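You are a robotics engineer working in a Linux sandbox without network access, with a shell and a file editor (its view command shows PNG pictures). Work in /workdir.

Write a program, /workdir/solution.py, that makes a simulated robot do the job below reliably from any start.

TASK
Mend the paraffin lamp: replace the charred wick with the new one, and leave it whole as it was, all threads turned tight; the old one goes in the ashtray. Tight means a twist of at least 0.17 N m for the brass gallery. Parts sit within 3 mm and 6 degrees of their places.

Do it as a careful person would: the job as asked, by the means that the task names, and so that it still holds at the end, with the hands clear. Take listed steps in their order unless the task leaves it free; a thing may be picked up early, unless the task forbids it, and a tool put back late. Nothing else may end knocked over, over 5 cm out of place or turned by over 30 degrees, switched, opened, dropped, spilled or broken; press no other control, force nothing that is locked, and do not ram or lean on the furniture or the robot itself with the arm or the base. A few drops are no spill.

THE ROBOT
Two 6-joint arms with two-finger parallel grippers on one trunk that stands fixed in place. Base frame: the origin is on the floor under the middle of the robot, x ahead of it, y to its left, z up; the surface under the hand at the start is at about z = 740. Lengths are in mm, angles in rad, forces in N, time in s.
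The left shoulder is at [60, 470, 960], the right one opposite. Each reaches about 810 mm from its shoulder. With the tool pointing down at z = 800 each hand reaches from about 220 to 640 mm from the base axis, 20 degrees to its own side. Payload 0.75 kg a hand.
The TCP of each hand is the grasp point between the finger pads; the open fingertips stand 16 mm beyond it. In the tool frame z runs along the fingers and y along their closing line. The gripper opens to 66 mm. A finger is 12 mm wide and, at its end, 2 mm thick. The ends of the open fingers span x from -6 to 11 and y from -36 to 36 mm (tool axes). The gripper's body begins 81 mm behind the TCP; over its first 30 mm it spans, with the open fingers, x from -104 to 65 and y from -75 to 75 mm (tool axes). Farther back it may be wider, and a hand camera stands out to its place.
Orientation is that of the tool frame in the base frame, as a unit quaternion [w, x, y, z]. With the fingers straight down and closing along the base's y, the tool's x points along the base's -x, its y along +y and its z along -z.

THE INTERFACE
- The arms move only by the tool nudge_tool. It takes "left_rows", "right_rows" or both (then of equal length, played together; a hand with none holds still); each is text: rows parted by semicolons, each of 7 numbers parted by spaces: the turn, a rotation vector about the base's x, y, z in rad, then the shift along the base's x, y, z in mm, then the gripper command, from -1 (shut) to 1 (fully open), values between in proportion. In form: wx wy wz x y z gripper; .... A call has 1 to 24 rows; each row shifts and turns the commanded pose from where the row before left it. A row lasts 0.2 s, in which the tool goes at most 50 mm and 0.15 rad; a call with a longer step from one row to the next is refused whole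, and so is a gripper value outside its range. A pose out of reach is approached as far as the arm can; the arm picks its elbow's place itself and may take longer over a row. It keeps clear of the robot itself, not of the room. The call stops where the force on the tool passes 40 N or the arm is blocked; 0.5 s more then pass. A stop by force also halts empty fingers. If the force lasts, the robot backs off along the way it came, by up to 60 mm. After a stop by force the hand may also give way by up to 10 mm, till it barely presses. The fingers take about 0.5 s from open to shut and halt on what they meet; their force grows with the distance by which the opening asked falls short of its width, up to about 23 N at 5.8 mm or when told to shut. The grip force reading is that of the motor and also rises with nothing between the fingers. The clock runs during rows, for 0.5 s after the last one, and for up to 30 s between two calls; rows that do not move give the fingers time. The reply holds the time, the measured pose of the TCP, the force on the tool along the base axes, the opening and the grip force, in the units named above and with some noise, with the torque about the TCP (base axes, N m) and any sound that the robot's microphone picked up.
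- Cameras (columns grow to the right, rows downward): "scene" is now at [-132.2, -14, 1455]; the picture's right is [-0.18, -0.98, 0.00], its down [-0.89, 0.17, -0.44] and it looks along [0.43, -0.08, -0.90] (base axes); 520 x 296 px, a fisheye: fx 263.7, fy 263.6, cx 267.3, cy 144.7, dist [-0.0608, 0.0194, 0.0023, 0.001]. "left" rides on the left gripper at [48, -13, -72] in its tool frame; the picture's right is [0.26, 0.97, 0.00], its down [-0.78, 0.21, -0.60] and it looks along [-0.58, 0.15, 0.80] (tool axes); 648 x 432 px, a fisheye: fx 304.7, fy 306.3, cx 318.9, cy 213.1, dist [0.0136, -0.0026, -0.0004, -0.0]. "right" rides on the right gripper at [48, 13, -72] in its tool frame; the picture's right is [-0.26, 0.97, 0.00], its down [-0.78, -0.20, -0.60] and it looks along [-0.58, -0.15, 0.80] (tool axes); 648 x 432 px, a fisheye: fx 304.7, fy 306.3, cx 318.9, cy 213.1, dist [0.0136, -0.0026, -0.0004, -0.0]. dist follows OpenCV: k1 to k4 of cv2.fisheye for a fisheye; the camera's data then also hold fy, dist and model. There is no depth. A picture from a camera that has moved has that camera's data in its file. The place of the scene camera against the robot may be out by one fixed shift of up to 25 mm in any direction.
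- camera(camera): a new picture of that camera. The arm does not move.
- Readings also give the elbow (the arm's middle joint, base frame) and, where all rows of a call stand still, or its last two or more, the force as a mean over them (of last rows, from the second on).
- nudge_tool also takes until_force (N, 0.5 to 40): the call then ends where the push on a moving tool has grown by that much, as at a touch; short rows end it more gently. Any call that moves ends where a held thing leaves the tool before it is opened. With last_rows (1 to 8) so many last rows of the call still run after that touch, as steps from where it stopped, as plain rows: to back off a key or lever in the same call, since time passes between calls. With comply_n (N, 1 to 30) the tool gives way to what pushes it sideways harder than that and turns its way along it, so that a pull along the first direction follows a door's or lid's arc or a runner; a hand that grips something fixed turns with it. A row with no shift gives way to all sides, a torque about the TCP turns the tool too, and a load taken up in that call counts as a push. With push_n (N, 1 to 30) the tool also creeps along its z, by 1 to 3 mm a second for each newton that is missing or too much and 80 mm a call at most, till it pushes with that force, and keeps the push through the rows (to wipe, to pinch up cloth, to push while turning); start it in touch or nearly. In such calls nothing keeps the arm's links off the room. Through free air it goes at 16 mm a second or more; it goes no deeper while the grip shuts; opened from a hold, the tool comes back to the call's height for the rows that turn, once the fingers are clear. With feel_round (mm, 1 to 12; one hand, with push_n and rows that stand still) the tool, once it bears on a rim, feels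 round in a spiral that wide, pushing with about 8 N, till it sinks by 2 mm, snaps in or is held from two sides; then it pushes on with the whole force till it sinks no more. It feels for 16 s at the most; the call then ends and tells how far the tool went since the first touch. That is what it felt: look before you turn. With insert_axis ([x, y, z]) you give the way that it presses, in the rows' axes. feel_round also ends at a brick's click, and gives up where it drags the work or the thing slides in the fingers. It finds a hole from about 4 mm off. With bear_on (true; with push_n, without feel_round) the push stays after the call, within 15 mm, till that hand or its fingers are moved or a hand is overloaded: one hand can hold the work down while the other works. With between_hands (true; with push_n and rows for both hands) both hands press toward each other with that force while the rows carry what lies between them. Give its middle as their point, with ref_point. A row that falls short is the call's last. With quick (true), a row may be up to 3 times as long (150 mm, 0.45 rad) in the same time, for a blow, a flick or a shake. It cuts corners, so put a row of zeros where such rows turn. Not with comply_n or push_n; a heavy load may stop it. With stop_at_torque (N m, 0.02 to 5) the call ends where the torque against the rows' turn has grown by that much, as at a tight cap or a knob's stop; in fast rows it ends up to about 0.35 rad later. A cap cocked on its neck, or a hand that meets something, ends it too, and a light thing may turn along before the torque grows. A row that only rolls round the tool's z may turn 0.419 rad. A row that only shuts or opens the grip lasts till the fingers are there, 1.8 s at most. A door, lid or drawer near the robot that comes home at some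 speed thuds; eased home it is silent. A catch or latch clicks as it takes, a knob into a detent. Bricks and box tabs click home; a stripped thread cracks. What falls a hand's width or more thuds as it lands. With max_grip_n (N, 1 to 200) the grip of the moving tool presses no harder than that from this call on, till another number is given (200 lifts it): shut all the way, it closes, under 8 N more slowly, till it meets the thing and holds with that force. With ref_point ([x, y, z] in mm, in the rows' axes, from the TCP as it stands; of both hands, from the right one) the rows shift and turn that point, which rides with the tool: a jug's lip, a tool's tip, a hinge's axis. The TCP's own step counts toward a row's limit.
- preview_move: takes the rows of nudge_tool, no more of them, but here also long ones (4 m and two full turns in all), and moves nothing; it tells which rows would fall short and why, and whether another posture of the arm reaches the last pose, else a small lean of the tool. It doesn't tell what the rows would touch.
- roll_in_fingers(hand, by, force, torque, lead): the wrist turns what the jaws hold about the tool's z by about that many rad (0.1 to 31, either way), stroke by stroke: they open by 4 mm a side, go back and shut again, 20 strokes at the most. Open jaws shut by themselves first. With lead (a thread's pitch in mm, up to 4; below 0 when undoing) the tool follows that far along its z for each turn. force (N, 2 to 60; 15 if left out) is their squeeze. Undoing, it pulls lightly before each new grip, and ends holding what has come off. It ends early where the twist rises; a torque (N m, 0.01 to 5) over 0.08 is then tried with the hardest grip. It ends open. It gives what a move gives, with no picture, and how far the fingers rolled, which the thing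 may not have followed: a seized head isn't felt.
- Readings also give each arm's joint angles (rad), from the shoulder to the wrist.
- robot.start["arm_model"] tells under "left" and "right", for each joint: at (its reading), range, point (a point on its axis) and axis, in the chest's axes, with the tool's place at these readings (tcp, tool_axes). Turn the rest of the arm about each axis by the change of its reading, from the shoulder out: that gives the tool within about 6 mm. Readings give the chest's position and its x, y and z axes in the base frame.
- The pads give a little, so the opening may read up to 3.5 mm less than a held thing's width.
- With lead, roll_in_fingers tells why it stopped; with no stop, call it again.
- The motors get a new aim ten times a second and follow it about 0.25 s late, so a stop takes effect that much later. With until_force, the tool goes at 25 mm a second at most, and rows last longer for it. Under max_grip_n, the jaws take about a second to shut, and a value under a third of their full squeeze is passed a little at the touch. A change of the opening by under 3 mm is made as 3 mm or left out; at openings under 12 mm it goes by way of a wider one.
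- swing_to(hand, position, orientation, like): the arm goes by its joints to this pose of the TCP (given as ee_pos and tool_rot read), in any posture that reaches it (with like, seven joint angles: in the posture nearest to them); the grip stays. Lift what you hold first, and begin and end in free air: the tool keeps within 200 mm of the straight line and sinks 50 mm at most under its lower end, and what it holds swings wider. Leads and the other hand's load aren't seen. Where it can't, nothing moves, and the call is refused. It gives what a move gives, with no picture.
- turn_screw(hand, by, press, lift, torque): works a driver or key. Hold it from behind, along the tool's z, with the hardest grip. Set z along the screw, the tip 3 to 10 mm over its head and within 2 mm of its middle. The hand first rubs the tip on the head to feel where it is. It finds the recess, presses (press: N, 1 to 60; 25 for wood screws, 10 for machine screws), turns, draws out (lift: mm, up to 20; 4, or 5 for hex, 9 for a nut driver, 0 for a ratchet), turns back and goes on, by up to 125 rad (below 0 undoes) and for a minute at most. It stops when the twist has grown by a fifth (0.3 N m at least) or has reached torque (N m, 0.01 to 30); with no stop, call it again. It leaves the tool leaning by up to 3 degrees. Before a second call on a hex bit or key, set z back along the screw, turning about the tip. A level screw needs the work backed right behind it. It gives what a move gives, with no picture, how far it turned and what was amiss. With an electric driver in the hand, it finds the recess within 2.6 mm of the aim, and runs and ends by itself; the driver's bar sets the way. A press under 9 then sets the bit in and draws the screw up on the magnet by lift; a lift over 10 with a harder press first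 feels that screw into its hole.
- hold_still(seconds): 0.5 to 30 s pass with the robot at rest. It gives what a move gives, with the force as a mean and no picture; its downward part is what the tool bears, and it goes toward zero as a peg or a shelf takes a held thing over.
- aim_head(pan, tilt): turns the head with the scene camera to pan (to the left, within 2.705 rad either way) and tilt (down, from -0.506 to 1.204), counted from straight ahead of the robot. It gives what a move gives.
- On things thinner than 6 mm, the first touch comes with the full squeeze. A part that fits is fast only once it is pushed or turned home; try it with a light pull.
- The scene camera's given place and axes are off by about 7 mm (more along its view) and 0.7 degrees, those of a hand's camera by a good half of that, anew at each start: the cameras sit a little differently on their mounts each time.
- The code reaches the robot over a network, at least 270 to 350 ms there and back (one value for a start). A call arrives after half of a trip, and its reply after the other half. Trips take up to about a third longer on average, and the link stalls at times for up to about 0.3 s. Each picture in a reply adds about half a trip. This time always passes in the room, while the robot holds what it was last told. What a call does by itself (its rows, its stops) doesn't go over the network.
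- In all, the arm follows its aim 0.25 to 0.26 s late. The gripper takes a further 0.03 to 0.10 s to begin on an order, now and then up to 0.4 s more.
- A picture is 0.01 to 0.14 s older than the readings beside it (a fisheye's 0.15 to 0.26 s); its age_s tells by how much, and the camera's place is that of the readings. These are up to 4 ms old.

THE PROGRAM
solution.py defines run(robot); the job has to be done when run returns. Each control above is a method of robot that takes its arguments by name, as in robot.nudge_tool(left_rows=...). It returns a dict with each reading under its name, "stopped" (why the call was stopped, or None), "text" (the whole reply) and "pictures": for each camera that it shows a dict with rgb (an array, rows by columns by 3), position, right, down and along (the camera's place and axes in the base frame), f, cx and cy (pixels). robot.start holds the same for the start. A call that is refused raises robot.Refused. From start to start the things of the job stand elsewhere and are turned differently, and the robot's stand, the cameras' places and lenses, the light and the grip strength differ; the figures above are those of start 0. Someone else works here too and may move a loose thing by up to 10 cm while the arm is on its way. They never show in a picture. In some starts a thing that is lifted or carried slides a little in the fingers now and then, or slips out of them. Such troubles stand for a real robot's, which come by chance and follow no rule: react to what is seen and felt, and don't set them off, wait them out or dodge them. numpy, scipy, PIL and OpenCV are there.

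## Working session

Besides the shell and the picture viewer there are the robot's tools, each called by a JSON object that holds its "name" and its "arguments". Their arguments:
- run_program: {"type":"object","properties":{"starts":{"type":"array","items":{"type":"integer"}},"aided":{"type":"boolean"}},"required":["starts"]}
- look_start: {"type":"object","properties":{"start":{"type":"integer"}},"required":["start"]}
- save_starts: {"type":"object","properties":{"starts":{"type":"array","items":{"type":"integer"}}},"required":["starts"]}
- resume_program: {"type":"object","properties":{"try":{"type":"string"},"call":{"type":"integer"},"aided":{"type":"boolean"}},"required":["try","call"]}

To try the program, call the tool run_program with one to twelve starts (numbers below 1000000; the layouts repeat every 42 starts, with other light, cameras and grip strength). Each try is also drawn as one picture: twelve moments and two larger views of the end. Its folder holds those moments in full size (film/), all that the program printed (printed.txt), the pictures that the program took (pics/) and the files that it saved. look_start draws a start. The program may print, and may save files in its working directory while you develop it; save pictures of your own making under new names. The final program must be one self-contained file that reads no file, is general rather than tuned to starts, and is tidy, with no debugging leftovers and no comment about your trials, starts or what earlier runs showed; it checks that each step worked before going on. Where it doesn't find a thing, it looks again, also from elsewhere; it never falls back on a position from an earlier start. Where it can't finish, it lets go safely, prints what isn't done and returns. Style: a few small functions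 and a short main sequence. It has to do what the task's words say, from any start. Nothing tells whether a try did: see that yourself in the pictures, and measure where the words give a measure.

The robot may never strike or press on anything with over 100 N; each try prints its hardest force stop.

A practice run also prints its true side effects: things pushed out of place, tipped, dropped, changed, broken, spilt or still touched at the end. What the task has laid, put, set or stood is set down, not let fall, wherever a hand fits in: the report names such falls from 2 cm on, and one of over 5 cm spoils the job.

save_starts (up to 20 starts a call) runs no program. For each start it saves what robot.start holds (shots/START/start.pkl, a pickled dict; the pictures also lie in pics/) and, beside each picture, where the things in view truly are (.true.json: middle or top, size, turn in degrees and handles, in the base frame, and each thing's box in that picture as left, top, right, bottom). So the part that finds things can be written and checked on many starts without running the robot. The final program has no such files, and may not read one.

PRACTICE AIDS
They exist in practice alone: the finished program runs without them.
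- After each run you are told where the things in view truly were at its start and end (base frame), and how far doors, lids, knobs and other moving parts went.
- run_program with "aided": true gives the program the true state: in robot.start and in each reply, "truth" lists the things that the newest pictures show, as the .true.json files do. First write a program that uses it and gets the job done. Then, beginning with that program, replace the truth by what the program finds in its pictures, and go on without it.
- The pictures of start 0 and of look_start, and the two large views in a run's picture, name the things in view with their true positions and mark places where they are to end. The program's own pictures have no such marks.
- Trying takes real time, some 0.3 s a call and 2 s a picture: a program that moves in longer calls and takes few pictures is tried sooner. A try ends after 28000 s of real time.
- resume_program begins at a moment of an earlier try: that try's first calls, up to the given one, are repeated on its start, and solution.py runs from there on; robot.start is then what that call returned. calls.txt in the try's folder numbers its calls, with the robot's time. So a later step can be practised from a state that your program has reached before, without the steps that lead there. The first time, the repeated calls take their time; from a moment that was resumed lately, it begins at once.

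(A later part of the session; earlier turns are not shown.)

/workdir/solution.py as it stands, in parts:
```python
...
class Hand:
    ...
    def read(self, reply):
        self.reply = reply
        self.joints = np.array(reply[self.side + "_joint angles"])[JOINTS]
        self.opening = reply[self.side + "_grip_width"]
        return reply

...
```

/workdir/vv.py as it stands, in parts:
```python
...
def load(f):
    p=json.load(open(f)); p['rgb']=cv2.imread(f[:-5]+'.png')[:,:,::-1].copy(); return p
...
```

{"name": "run_program", "arguments": {"starts": [137,138,139,140,141,142,143,144,145,146,147,148], "aided": false}}

```text
start 137: the program ran to its end; ended at 618 s after 397 calls; force stops 0; side effects: none; picture: runs/046_start137/film.png
truly, at the start (base frame, mm): wick middle [318.0, 140.0, 769.0], turned 146.0 degrees; glass chimney middle [420.0, 130.0, 903.0], turned -90.0 degrees; opal shade middle [420.0, 130.0, 915.0], turned -90.0 degrees; brass gallery middle [420.0, 130.0, 843.0], turned -90.0 degrees; dish top [434.0, -87.0, 753.0], turned -97.0 degrees; ashtray middle [434.0, -87.0, 758.0], turned -97.0 degrees; lamp font middle [420.0, 130.0, 795.0], turned -90.0 degrees; lamp board middle [400.0, 130.0, 756.0], turned -90.0 degrees
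truly, at the end (base frame, mm): glass chimney middle [420.0, 129.0, 903.0], turned -90.0 degrees; opal shade middle [420.0, 128.0, 915.0], turned -89.0 degrees; brass gallery middle [420.0, 130.0, 843.0], turned 53.0 degrees; charred wick middle [420.0, -69.0, 773.0], turned -101.0 degrees; dish top [434.0, -87.0, 753.0], turned -97.0 degrees; lamp font middle [420.0, 130.0, 795.0], turned -90.0 degrees; lamp board middle [400.0, 130.0, 756.0], turned -90.0 degrees

start 138: the program ran to its end; ended at 637 s after 393 calls; force stops 0; side effects: none; picture: runs/046_start138/film.png
truly, at the start (base frame, mm): wick middle [283.0, -29.0, 769.0], turned -37.0 degrees; glass chimney middle [420.0, 130.0, 903.0], turned -90.0 degrees; opal shade middle [420.0, 130.0, 915.0], turned -90.0 degrees; brass gallery middle [420.0, 130.0, 843.0], turned -90.0 degrees; dish top [330.0, -130.0, 753.0], turned -90.0 degrees; ashtray middle [330.0, -130.0, 758.0], turned -90.0 degrees; lamp font middle [420.0, 130.0, 795.0], turned -90.0 degrees; lamp board middle [400.0, 130.0, 756.0], turned -90.0 degrees
truly, at the end (base frame, mm): glass chimney middle [420.0, 131.0, 903.0], turned -89.0 degrees; opal shade middle [420.0, 129.0, 915.0], turned -89.0 degrees; charred wick middle [319.0, -111.0, 773.0], turned -112.0 degrees; dish top [330.0, -130.0, 753.0], turned -90.0 degrees; lamp font middle [420.0, 130.0, 795.0], turned -90.0 degrees; ashtray middle [330.0, -130.0, 758.0], turned -90.0 degrees; lamp board middle [400.0, 130.0, 756.0], turned -90.0 degrees

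start 139: the program ran to its end; ended at 750 s after 446 calls; force stops 0; side effects: none; picture: runs/046_start139/film.png
truly, at the start (base frame, mm): wick middle [458.0, -29.0, 769.0], turned -129.0 degrees; glass chimney middle [470.0, 80.0, 903.0], turned -90.0 degrees; opal shade middle [470.0, 80.0, 915.0], turned -90.0 degrees; dish top [424.0, -162.0, 753.0], turned -65.0 degrees; lamp font middle [470.0, 80.0, 795.0], turned -90.0 degrees; lamp board middle [450.0, 80.0, 756.0], turned -90.0 degrees; ashtray middle [424.0, -162.0, 758.0], turned -65.0 degrees
truly, at the end (base frame, mm): glass chimney middle [470.0, 82.0, 903.0], turned -89.0 degrees; opal shade middle [471.0, 80.0, 915.0], turned -95.0 degrees; brass gallery middle [470.0, 82.0, 843.0], turned 34.0 degrees; charred wick middle [416.0, -144.0, 773.0], turned -87.0 degrees; dish top [424.0, -162.0, 753.0], turned -65.0 degrees; ashtray middle [424.0, -162.0, 758.0], turned -65.0 degrees
the left hand was stopped in row 5 (left hand): the held thing left the tool; the commanded pose is now the measured one
the left hand was stopped in row 7 (left hand): the held thing left the tool; the commanded pose is now the measured one

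start 140: the program ran to its end; ended at 608 s after 388 calls; force stops 0; side effects: none; picture: runs/046_start140/film.png
truly, at the start (base frame, mm): wick middle [341.0, 80.0, 769.0], turned 38.0 degrees; glass chimney middle [470.0, 180.0, 903.0], turned -90.0 degrees; opal shade middle [470.0, 180.0, 915.0], turned -90.0 degrees; brass gallery middle [470.0, 180.0, 843.0], turned -90.0 degrees; dish top [376.0, -44.0, 753.0], turned -105.0 degrees; ashtray middle [376.0, -44.0, 758.0], turned -105.0 degrees; lamp font middle [470.0, 180.0, 795.0], turned -90.0 degrees; lamp board middle [450.0, 180.0, 756.0], turned -90.0 degrees
truly, at the end (base frame, mm): burner cone middle [470.0, 179.0, 854.0], turned -87.0 degrees; glass chimney middle [470.0, 179.0, 903.0], turned -89.0 degrees; opal shade middle [470.0, 180.0, 915.0], turned -92.0 degrees; brass gallery middle [470.0, 180.0, 843.0], turned 41.0 degrees; charred wick middle [365.0, -27.0, 773.0], turned -113.0 degrees; dish top [376.0, -44.0, 753.0], turned -105.0 degrees; lamp font middle [470.0, 180.0, 795.0], turned -90.0 degrees; lamp board middle [450.0, 180.0, 756.0], turned -90.0 degrees

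start 141: the program ran to its end; ended at 642 s after 394 calls; force stops 0; side effects: none; picture: runs/046_start141/film.png
truly, at the start (base frame, mm): wick middle [313.0, 7.0, 769.0], turned -100.0 degrees; glass chimney middle [420.0, 130.0, 903.0], turned -90.0 degrees; opal shade middle [420.0, 130.0, 915.0], turned -90.0 degrees; brass gallery middle [420.0, 130.0, 843.0], turned -90.0 degrees; dish top [330.0, -130.0, 753.0], turned -90.0 degrees; ashtray middle [330.0, -130.0, 758.0], turned -90.0 degrees; lamp font middle [420.0, 130.0, 795.0], turned -90.0 degrees; lamp board middle [400.0, 130.0, 756.0], turned -90.0 degrees
truly, at the end (base frame, mm): glass chimney middle [421.0, 130.0, 903.0], turned -88.0 degrees; opal shade middle [420.0, 129.0, 915.0], turned -91.0 degrees; charred wick middle [323.0, -109.0, 773.0], turned -112.0 degrees; dish top [330.0, -130.0, 753.0], turned -90.0 degrees; lamp font middle [420.0, 130.0, 795.0], turned -90.0 degrees; ashtray middle [330.0, -130.0, 758.0], turned -90.0 degrees; lamp board middle [400.0, 130.0, 756.0], turned -90.0 degrees

start 142: the program ran to its end; ended at 638 s after 406 calls; force stops 0; side effects: none; picture: runs/046_start142/film.png
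truly, at the start (base frame, mm): wick middle [503.0, -51.0, 769.0], turned 97.0 degrees; opal shade middle [470.0, 80.0, 915.0], turned -90.0 degrees; brass gallery middle [470.0, 80.0, 843.0], turned -90.0 degrees; dish top [350.0, -127.0, 753.0], turned 34.0 degrees; ashtray middle [350.0, -127.0, 758.0], turned 34.0 degrees; lamp font middle [470.0, 80.0, 795.0], turned -90.0 degrees; lamp board middle [450.0, 80.0, 756.0], turned -90.0 degrees
truly, at the end (base frame, mm): burner cone middle [470.0, 80.0, 854.0], turned -89.0 degrees; glass chimney middle [469.0, 79.0, 903.0], turned -89.0 degrees; opal shade middle [468.0, 80.0, 915.0], turned -92.0 degrees; brass gallery middle [470.0, 80.0, 843.0], turned 37.0 degrees; charred wick middle [340.0, -103.0, 773.0], turned -111.0 degrees; dish top [350.0, -127.0, 753.0], turned 34.0 degrees; ashtray middle [350.0, -127.0, 758.0], turned 34.0 degrees

start 143: the program ran to its end; ended at 586 s after 386 calls; force stops 0; side effects: none; picture: runs/046_start143/film.png
truly, at the start (base frame, mm): wick middle [358.0, 78.0, 769.0], turned -78.0 degrees; glass chimney middle [420.0, 180.0, 903.0], turned -90.0 degrees; opal shade middle [420.0, 180.0, 915.0], turned -90.0 degrees; brass gallery middle [420.0, 180.0, 843.0], turned -90.0 degrees; dish top [330.0, -80.0, 753.0], turned -90.0 degrees; ashtray middle [330.0, -80.0, 758.0], turned -90.0 degrees; lamp font middle [420.0, 180.0, 795.0], turned -90.0 degrees; lamp board middle [400.0, 180.0, 756.0], turned -90.0 degrees
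truly, at the end (base frame, mm): glass chimney middle [421.0, 183.0, 903.0], turned -89.0 degrees; opal shade middle [422.0, 184.0, 915.0], turned -89.0 degrees; brass gallery middle [421.0, 183.0, 843.0], turned 35.0 degrees; charred wick middle [320.0, -61.0, 773.0], turned -111.0 degrees; dish top [330.0, -80.0, 753.0], turned -90.0 degrees; lamp font middle [421.0, 183.0, 795.0], turned -87.0 degrees; lamp board middle [400.0, 180.0, 756.0], turned -90.0 degrees; ashtray middle [330.0, -80.0, 758.0], turned -90.0 degrees

start 144: the program ran to its end; ended at 621 s after 397 calls; force stops 0; side effects: none; picture: runs/046_start144/film.png
truly, at the start (base frame, mm): wick middle [277.0, 90.0, 769.0], turned 62.0 degrees; glass chimney middle [420.0, 230.0, 903.0], turned -90.0 degrees; opal shade middle [420.0, 230.0, 915.0], turned -90.0 degrees; dish top [330.0, -30.0, 753.0], turned -90.0 degrees; lamp font middle [420.0, 230.0, 795.0], turned -90.0 degrees; lamp board middle [400.0, 230.0, 756.0], turned -90.0 degrees
truly, at the end (base frame, mm): glass chimney middle [420.0, 229.0, 903.0], turned -82.0 degrees; opal shade middle [421.0, 228.0, 915.0], turned -94.0 degrees; brass gallery middle [419.0, 230.0, 843.0], turned 12.0 degrees; charred wick middle [321.0, -11.0, 773.0], turned -114.0 degrees; dish top [330.0, -30.0, 753.0], turned -90.0 degrees; lamp font middle [419.0, 230.0, 795.0], turned -91.0 degrees; lamp board middle [400.0, 230.0, 756.0], turned -90.0 degrees

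start 145: the program ran to its end; ended at 799 s after 478 calls; force stops 0; side effects: none; picture: runs/046_start145/film.png
truly, at the start (base frame, mm): wick middle [348.0, 13.0, 769.0], turned 110.0 degrees; glass chimney middle [370.0, 130.0, 903.0], turned -90.0 degrees; opal shade middle [370.0, 130.0, 915.0], turned -90.0 degrees; brass gallery middle [370.0, 130.0, 843.0], turned -90.0 degrees; dish top [313.0, -111.0, 753.0], turned 95.0 degrees; lamp font middle [370.0, 130.0, 795.0], turned -90.0 degrees; ashtray middle [313.0, -111.0, 758.0], turned 95.0 degrees; lamp board middle [350.0, 130.0, 756.0], turned -90.0 degrees; lamp leaflet middle [663.0, 2.0, 873.0], turned -81.0 degrees
truly, at the end (base frame, mm): glass chimney middle [369.0, 130.0, 903.0], turned -92.0 degrees; opal shade middle [368.0, 131.0, 915.0], turned -79.0 degrees; brass gallery middle [370.0, 130.0, 843.0], turned 54.0 degrees; charred wick middle [305.0, -89.0, 773.0], turned -110.0 degrees; dish top [313.0, -111.0, 753.0], turned 95.0 degrees; lamp font middle [370.0, 130.0, 795.0], turned -90.0 degrees; ashtray middle [313.0, -111.0, 758.0], turned 95.0 degrees; lamp board middle [350.0, 130.0, 756.0], turned -90.0 degrees
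the left hand can't get at [358. 129. 854.]

start 146: the program ran to its end; ended at 637 s after 392 calls; force stops 0; side effects: none; picture: runs/046_start146/film.png
truly, at the start (base frame, mm): wick middle [324.0, 142.0, 769.0], turned 169.0 degrees; glass chimney middle [420.0, 130.0, 903.0], turned -90.0 degrees; opal shade middle [420.0, 130.0, 915.0], turned -90.0 degrees; brass gallery middle [420.0, 130.0, 843.0], turned -90.0 degrees; dish top [330.0, -130.0, 753.0], turned -90.0 degrees; ashtray middle [330.0, -130.0, 758.0], turned -90.0 degrees; lamp font middle [420.0, 130.0, 795.0], turned -90.0 degrees; lamp board middle [400.0, 130.0, 756.0], turned -90.0 degrees
truly, at the end (base frame, mm): burner cone middle [420.0, 129.0, 854.0], turned -89.0 degrees; glass chimney middle [419.0, 129.0, 903.0], turned -91.0 degrees; opal shade middle [421.0, 129.0, 915.0], turned -88.0 degrees; brass gallery middle [420.0, 130.0, 843.0], turned 48.0 degrees; charred wick middle [320.0, -112.0, 773.0], turned -110.0 degrees; dish top [330.0, -130.0, 753.0], turned -90.0 degrees; lamp font middle [420.0, 130.0, 795.0], turned -90.0 degrees; ashtray middle [330.0, -130.0, 758.0], turned -90.0 degrees; lamp board middle [400.0, 130.0, 756.0], turned -90.0 degrees

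start 147: the program ran to its end; ended at 610 s after 398 calls; force stops 0; side effects: none; picture: runs/046_start147/film.png
truly, at the start (base frame, mm): wick middle [408.0, -24.0, 769.0], turned -111.0 degrees; glass chimney middle [420.0, 130.0, 903.0], turned -90.0 degrees; opal shade middle [420.0, 130.0, 915.0], turned -90.0 degrees; dish top [330.0, -130.0, 753.0], turned -90.0 degrees; lamp font middle [420.0, 130.0, 795.0], turned -90.0 degrees; ashtray middle [330.0, -130.0, 758.0], turned -90.0 degrees; lamp board middle [400.0, 130.0, 756.0], turned -90.0 degrees; lamp leaflet middle [691.0, 145.0, 873.0], turned -91.0 degrees
truly, at the end (base frame, mm): glass chimney middle [420.0, 130.0, 903.0], turned -88.0 degrees; opal shade middle [419.0, 130.0, 915.0], turned -90.0 degrees; brass gallery middle [420.0, 130.0, 843.0], turned 37.0 degrees; charred wick middle [322.0, -110.0, 773.0], turned -110.0 degrees; dish top [330.0, -130.0, 753.0], turned -90.0 degrees; lamp font middle [420.0, 130.0, 795.0], turned -90.0 degrees; ashtray middle [330.0, -130.0, 758.0], turned -90.0 degrees; lamp board middle [400.0, 130.0, 756.0], turned -90.0 degrees

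start 148: the program ran to its end; ended at 618 s after 398 calls; force stops 0; side effects: none; picture: runs/046_start148/film.png
truly, at the start (base frame, mm): wick middle [422.0, 171.0, 769.0], turned 140.0 degrees; glass chimney middle [520.0, 230.0, 903.0], turned -90.0 degrees; opal shade middle [520.0, 230.0, 915.0], turned -90.0 degrees; brass gallery middle [520.0, 230.0, 843.0], turned -90.0 degrees; dish top [383.0, 32.0, 753.0], turned -83.0 degrees; lamp font middle [520.0, 230.0, 795.0], turned -90.0 degrees; lamp board middle [500.0, 230.0, 756.0], turned -90.0 degrees
truly, at the end (base frame, mm): glass chimney middle [520.0, 229.0, 903.0], turned -100.0 degrees; opal shade middle [519.0, 229.0, 915.0], turned -88.0 degrees; brass gallery middle [521.0, 230.0, 843.0], turned 47.0 degrees; charred wick middle [368.0, 49.0, 773.0], turned -113.0 degrees; dish top [383.0, 32.0, 753.0], turned -82.0 degrees; lamp font middle [521.0, 230.0, 795.0], turned -90.0 degrees; lamp board middle [500.0, 230.0, 756.0], turned -90.0 degrees
```

```bash
cd /workdir && cat > t73.py <<'E'
import glob,cv2,numpy as np,os,sys,json
rows=[]
for run in sys.argv[2:]:
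    fs=sorted(glob.glob(run+'/pics/*_left.png')+glob.glob(run+'/pics/*_right.png'),key=lambda f:int(os.path.basename(f).split('_')[0]))
    end=np.array(json.load(open(fs[-1][:-3]+'json'))['position'])
    near=[f for f in fs if np.hypot(*(np.array(json.load(open(f[:-3]+'json'))['position'])-end)[:2])<60][-int(sys.argv[1]):]
    ims=[]
    for f in near:
        im=cv2.imread(f)[20:240,210:430].copy(); cv2.putText(im,run[-3:]+':'+os.path.basename(f)[:3],(3,16),0,0.55,(0,0,0),3); cv2.putText(im,run[-3:]+':'+os.path.basename(f)[:3],(3,16),0,0.55,(0,255,255),1); ims.append(im)
    rows.append(np.hstack(ims))
cv2.imwrite('v/a.png',np.vstack(rows))
E
python t73.py 10 runs/046_start13[789] runs/046_start14[012] && cp v/a.png v/a1.png; python t73.py 10 runs/046_start14[345678] && cp v/a.png v/a2.png
```

```text
(no output)
```

View /workdir/v/a1.png

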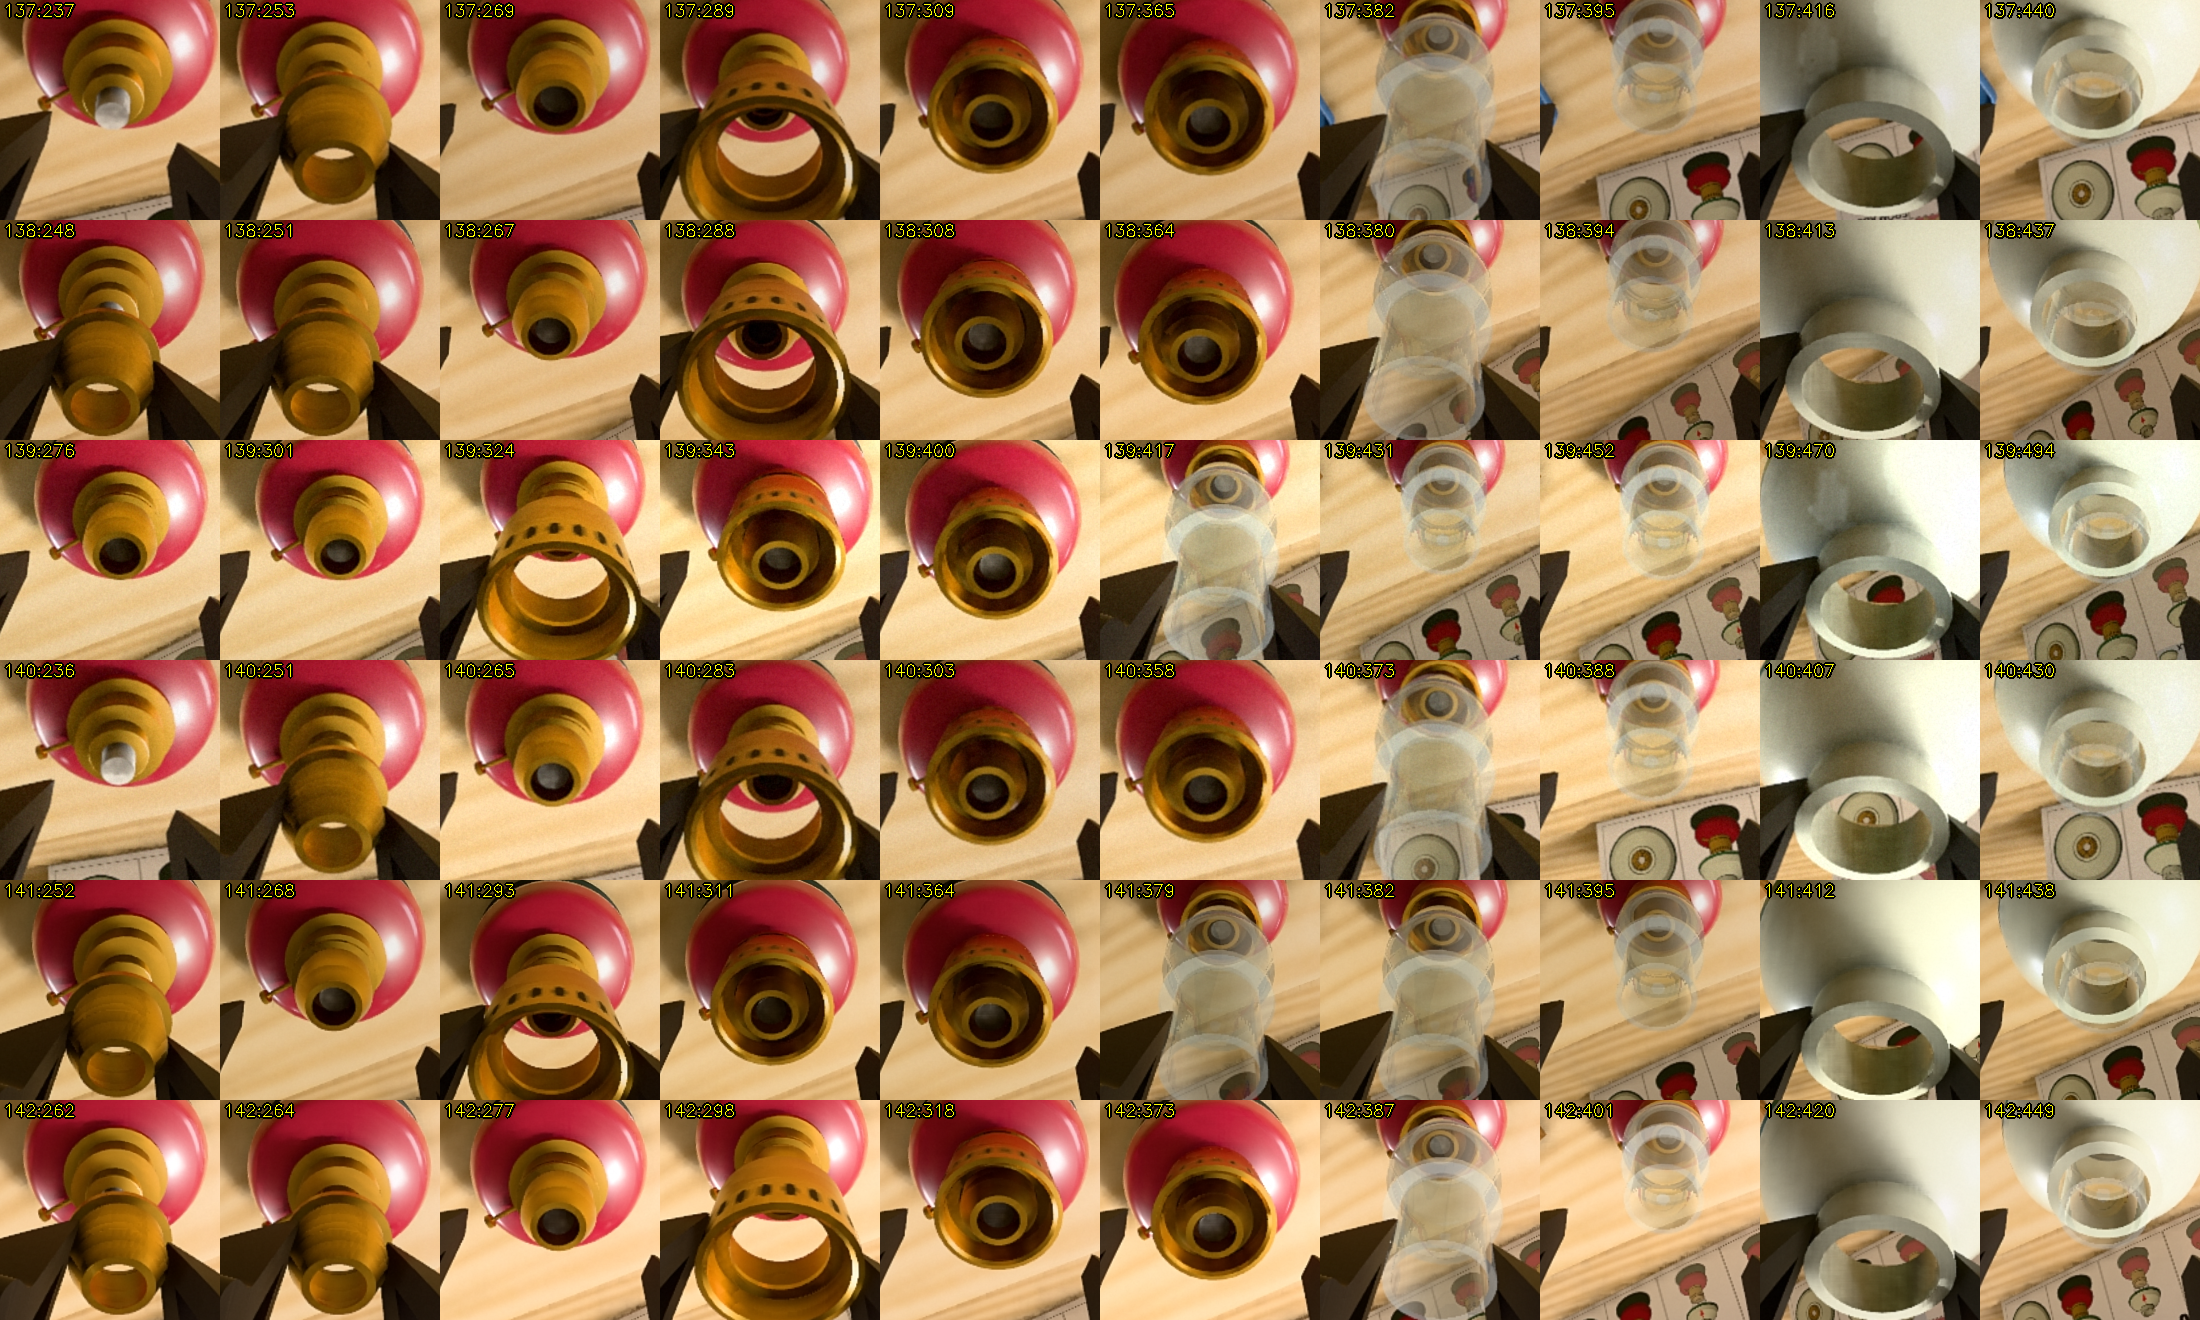

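View /workdir/v/a2.png

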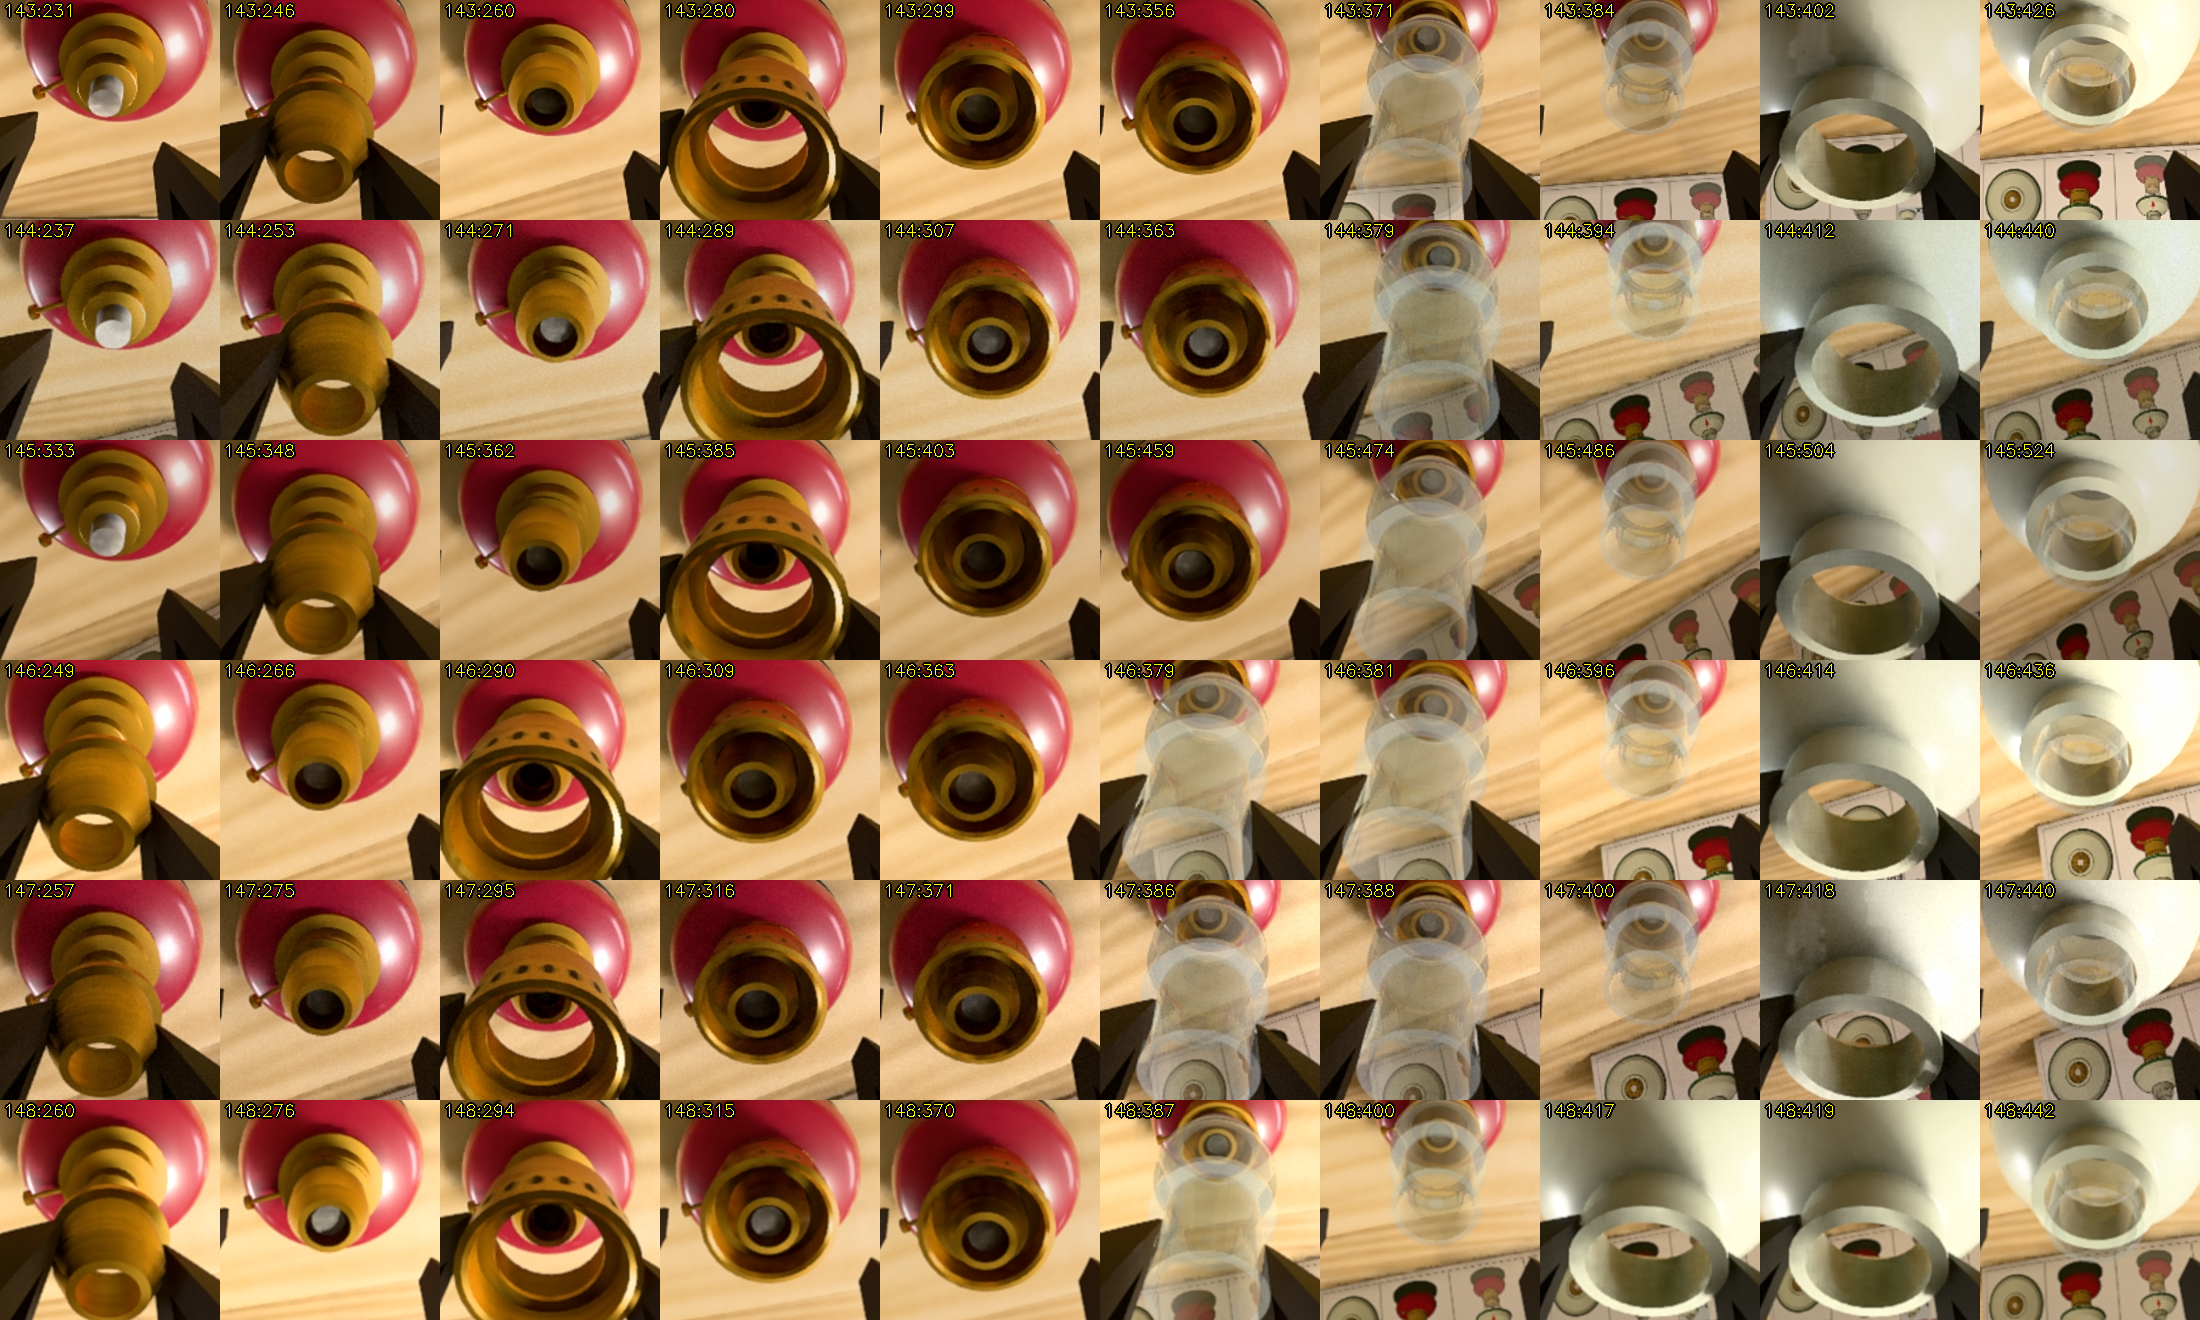

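```bash
cd /workdir && python - <<'E'
import glob,cv2,numpy as np,os
def sheet(run,lo,hi,cols,out,limit):
    fs=sorted(glob.glob(run+'/pics/*_left.png')+glob.glob(run+'/pics/*_right.png'),key=lambda f:int(os.path.basename(f).split('_')[0]))
    fs=[f for f in fs if any(a<=int(os.path.basename(f).split('_')[0])<=b for a,b in zip(lo,hi))][:limit]; ims=[]
    for f in fs:
        im=cv2.resize(cv2.imread(f)[0:340,110:530],None,fx=.8,fy=.8,interpolation=cv2.INTER_AREA); t=run[-3:]+':'+os.path.basename(f)[:-4]
        cv2.putText(im,t,(3,16),0,0.55,(0,0,0),3); cv2.putText(im,t,(3,16),0,0.55,(0,255,255),1); ims.append(im)
    while len(ims)%cols: ims.append(np.zeros_like(ims[0]))
    cv2.imwrite(out,np.vstack([np.hstack(ims[i:i+cols]) for i in range(0,len(ims),cols)]))
sheet('runs/046_start145',[155],[335],6,'v/a1.png',24)
sheet('runs/046_start139',[276,431],[324,470],6,'v/a2.png',18)
E
```

```text
(no output)
```

View /workdir/v/a1.png

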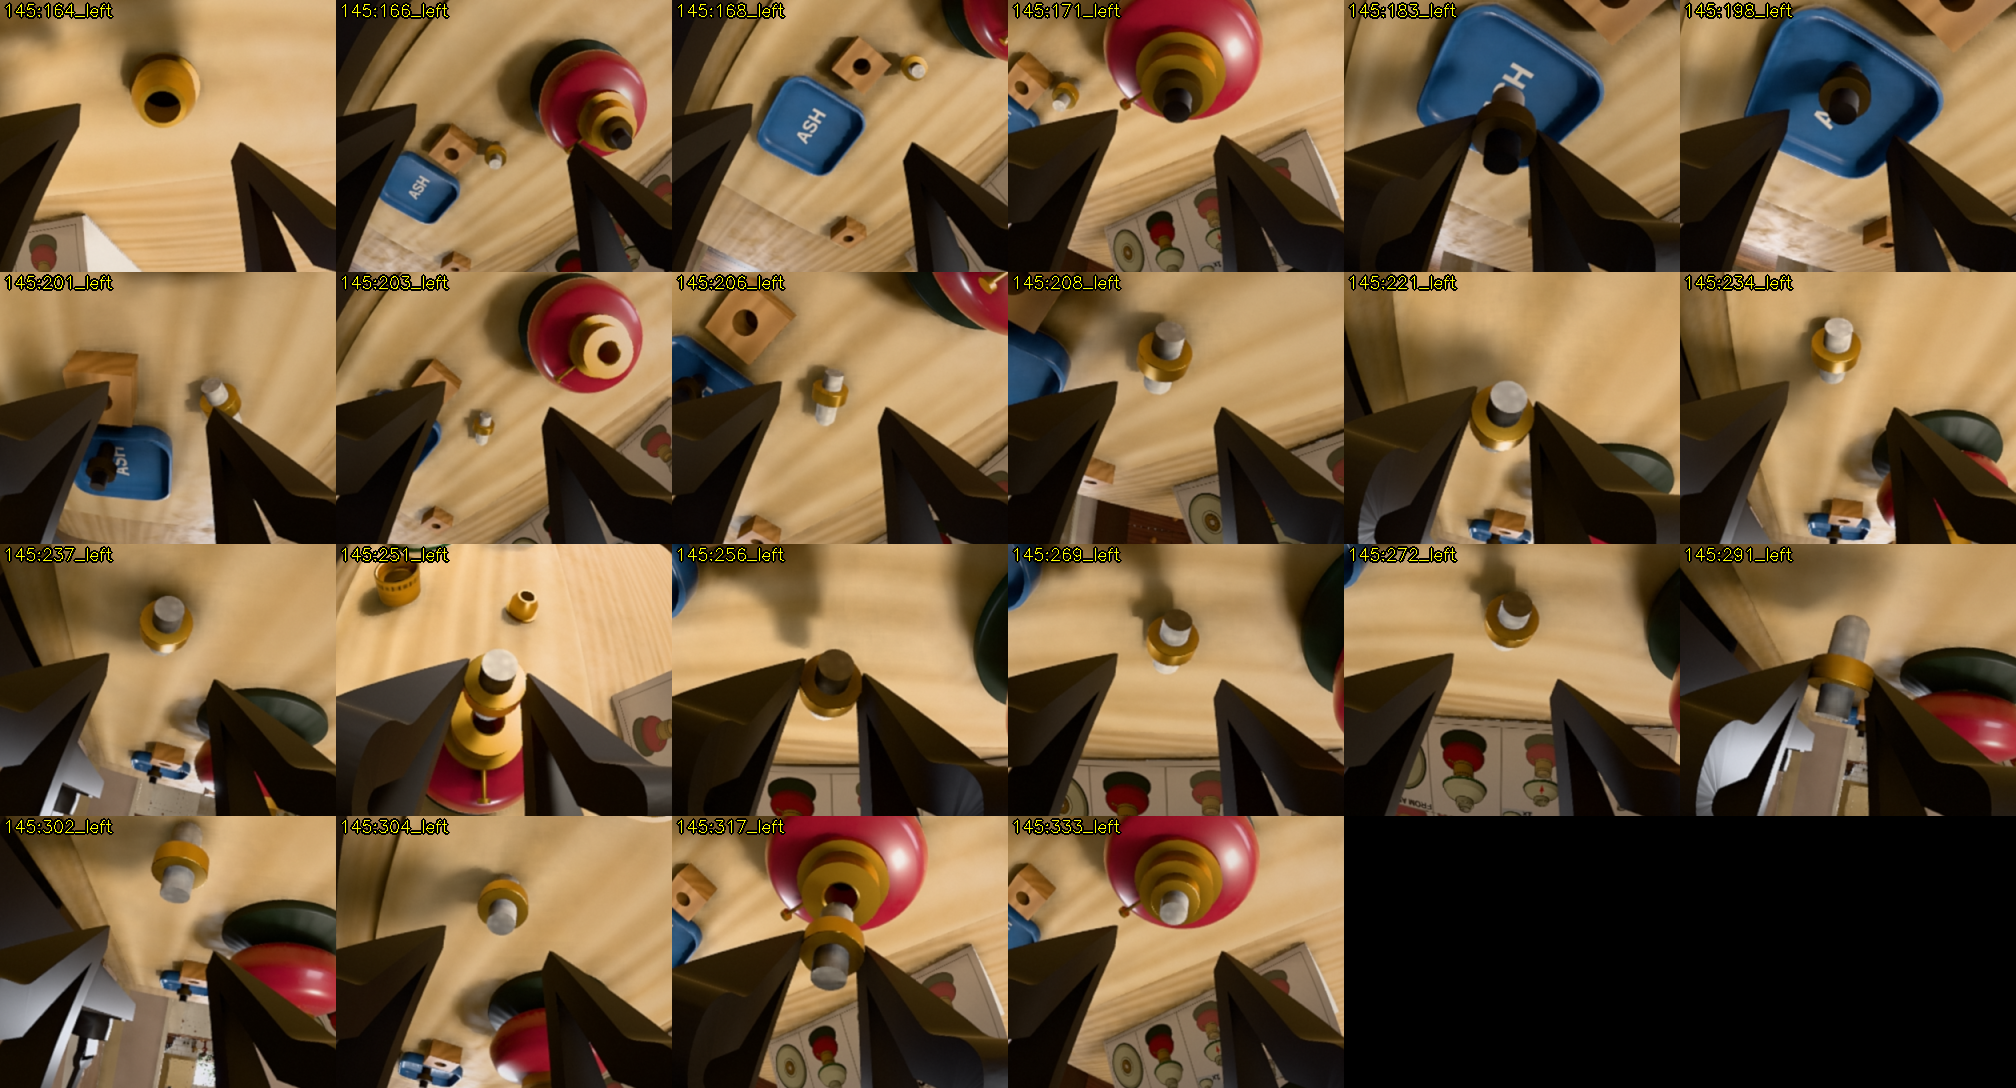

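View /workdir/v/a2.png

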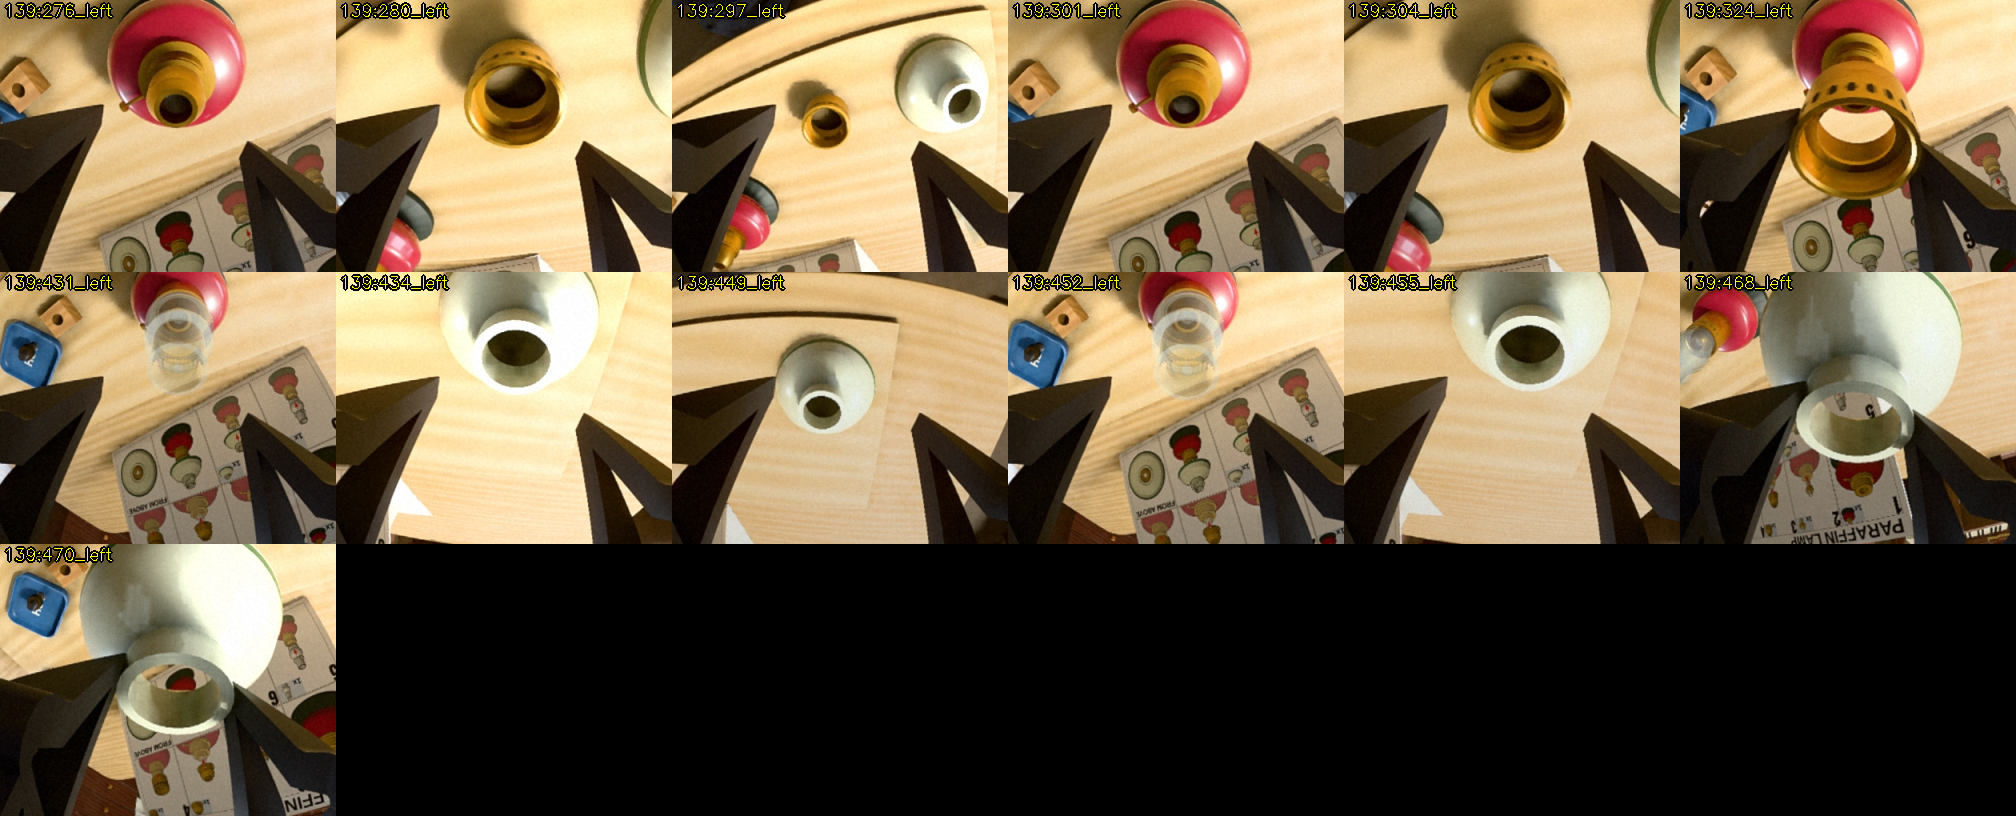

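```bash
cd /workdir && cmp solution.py old/final_046.py && echo "same as tested build" && python3 -c "import ast;ast.parse(open('solution.py').read());print('parses')" && wc -l solution.py && grep -nE "open\(|truth|pickle|imwrite|\.save\(|np\.load" solution.py | head
```

```text
same as tested build
parses
1464 solution.py
```

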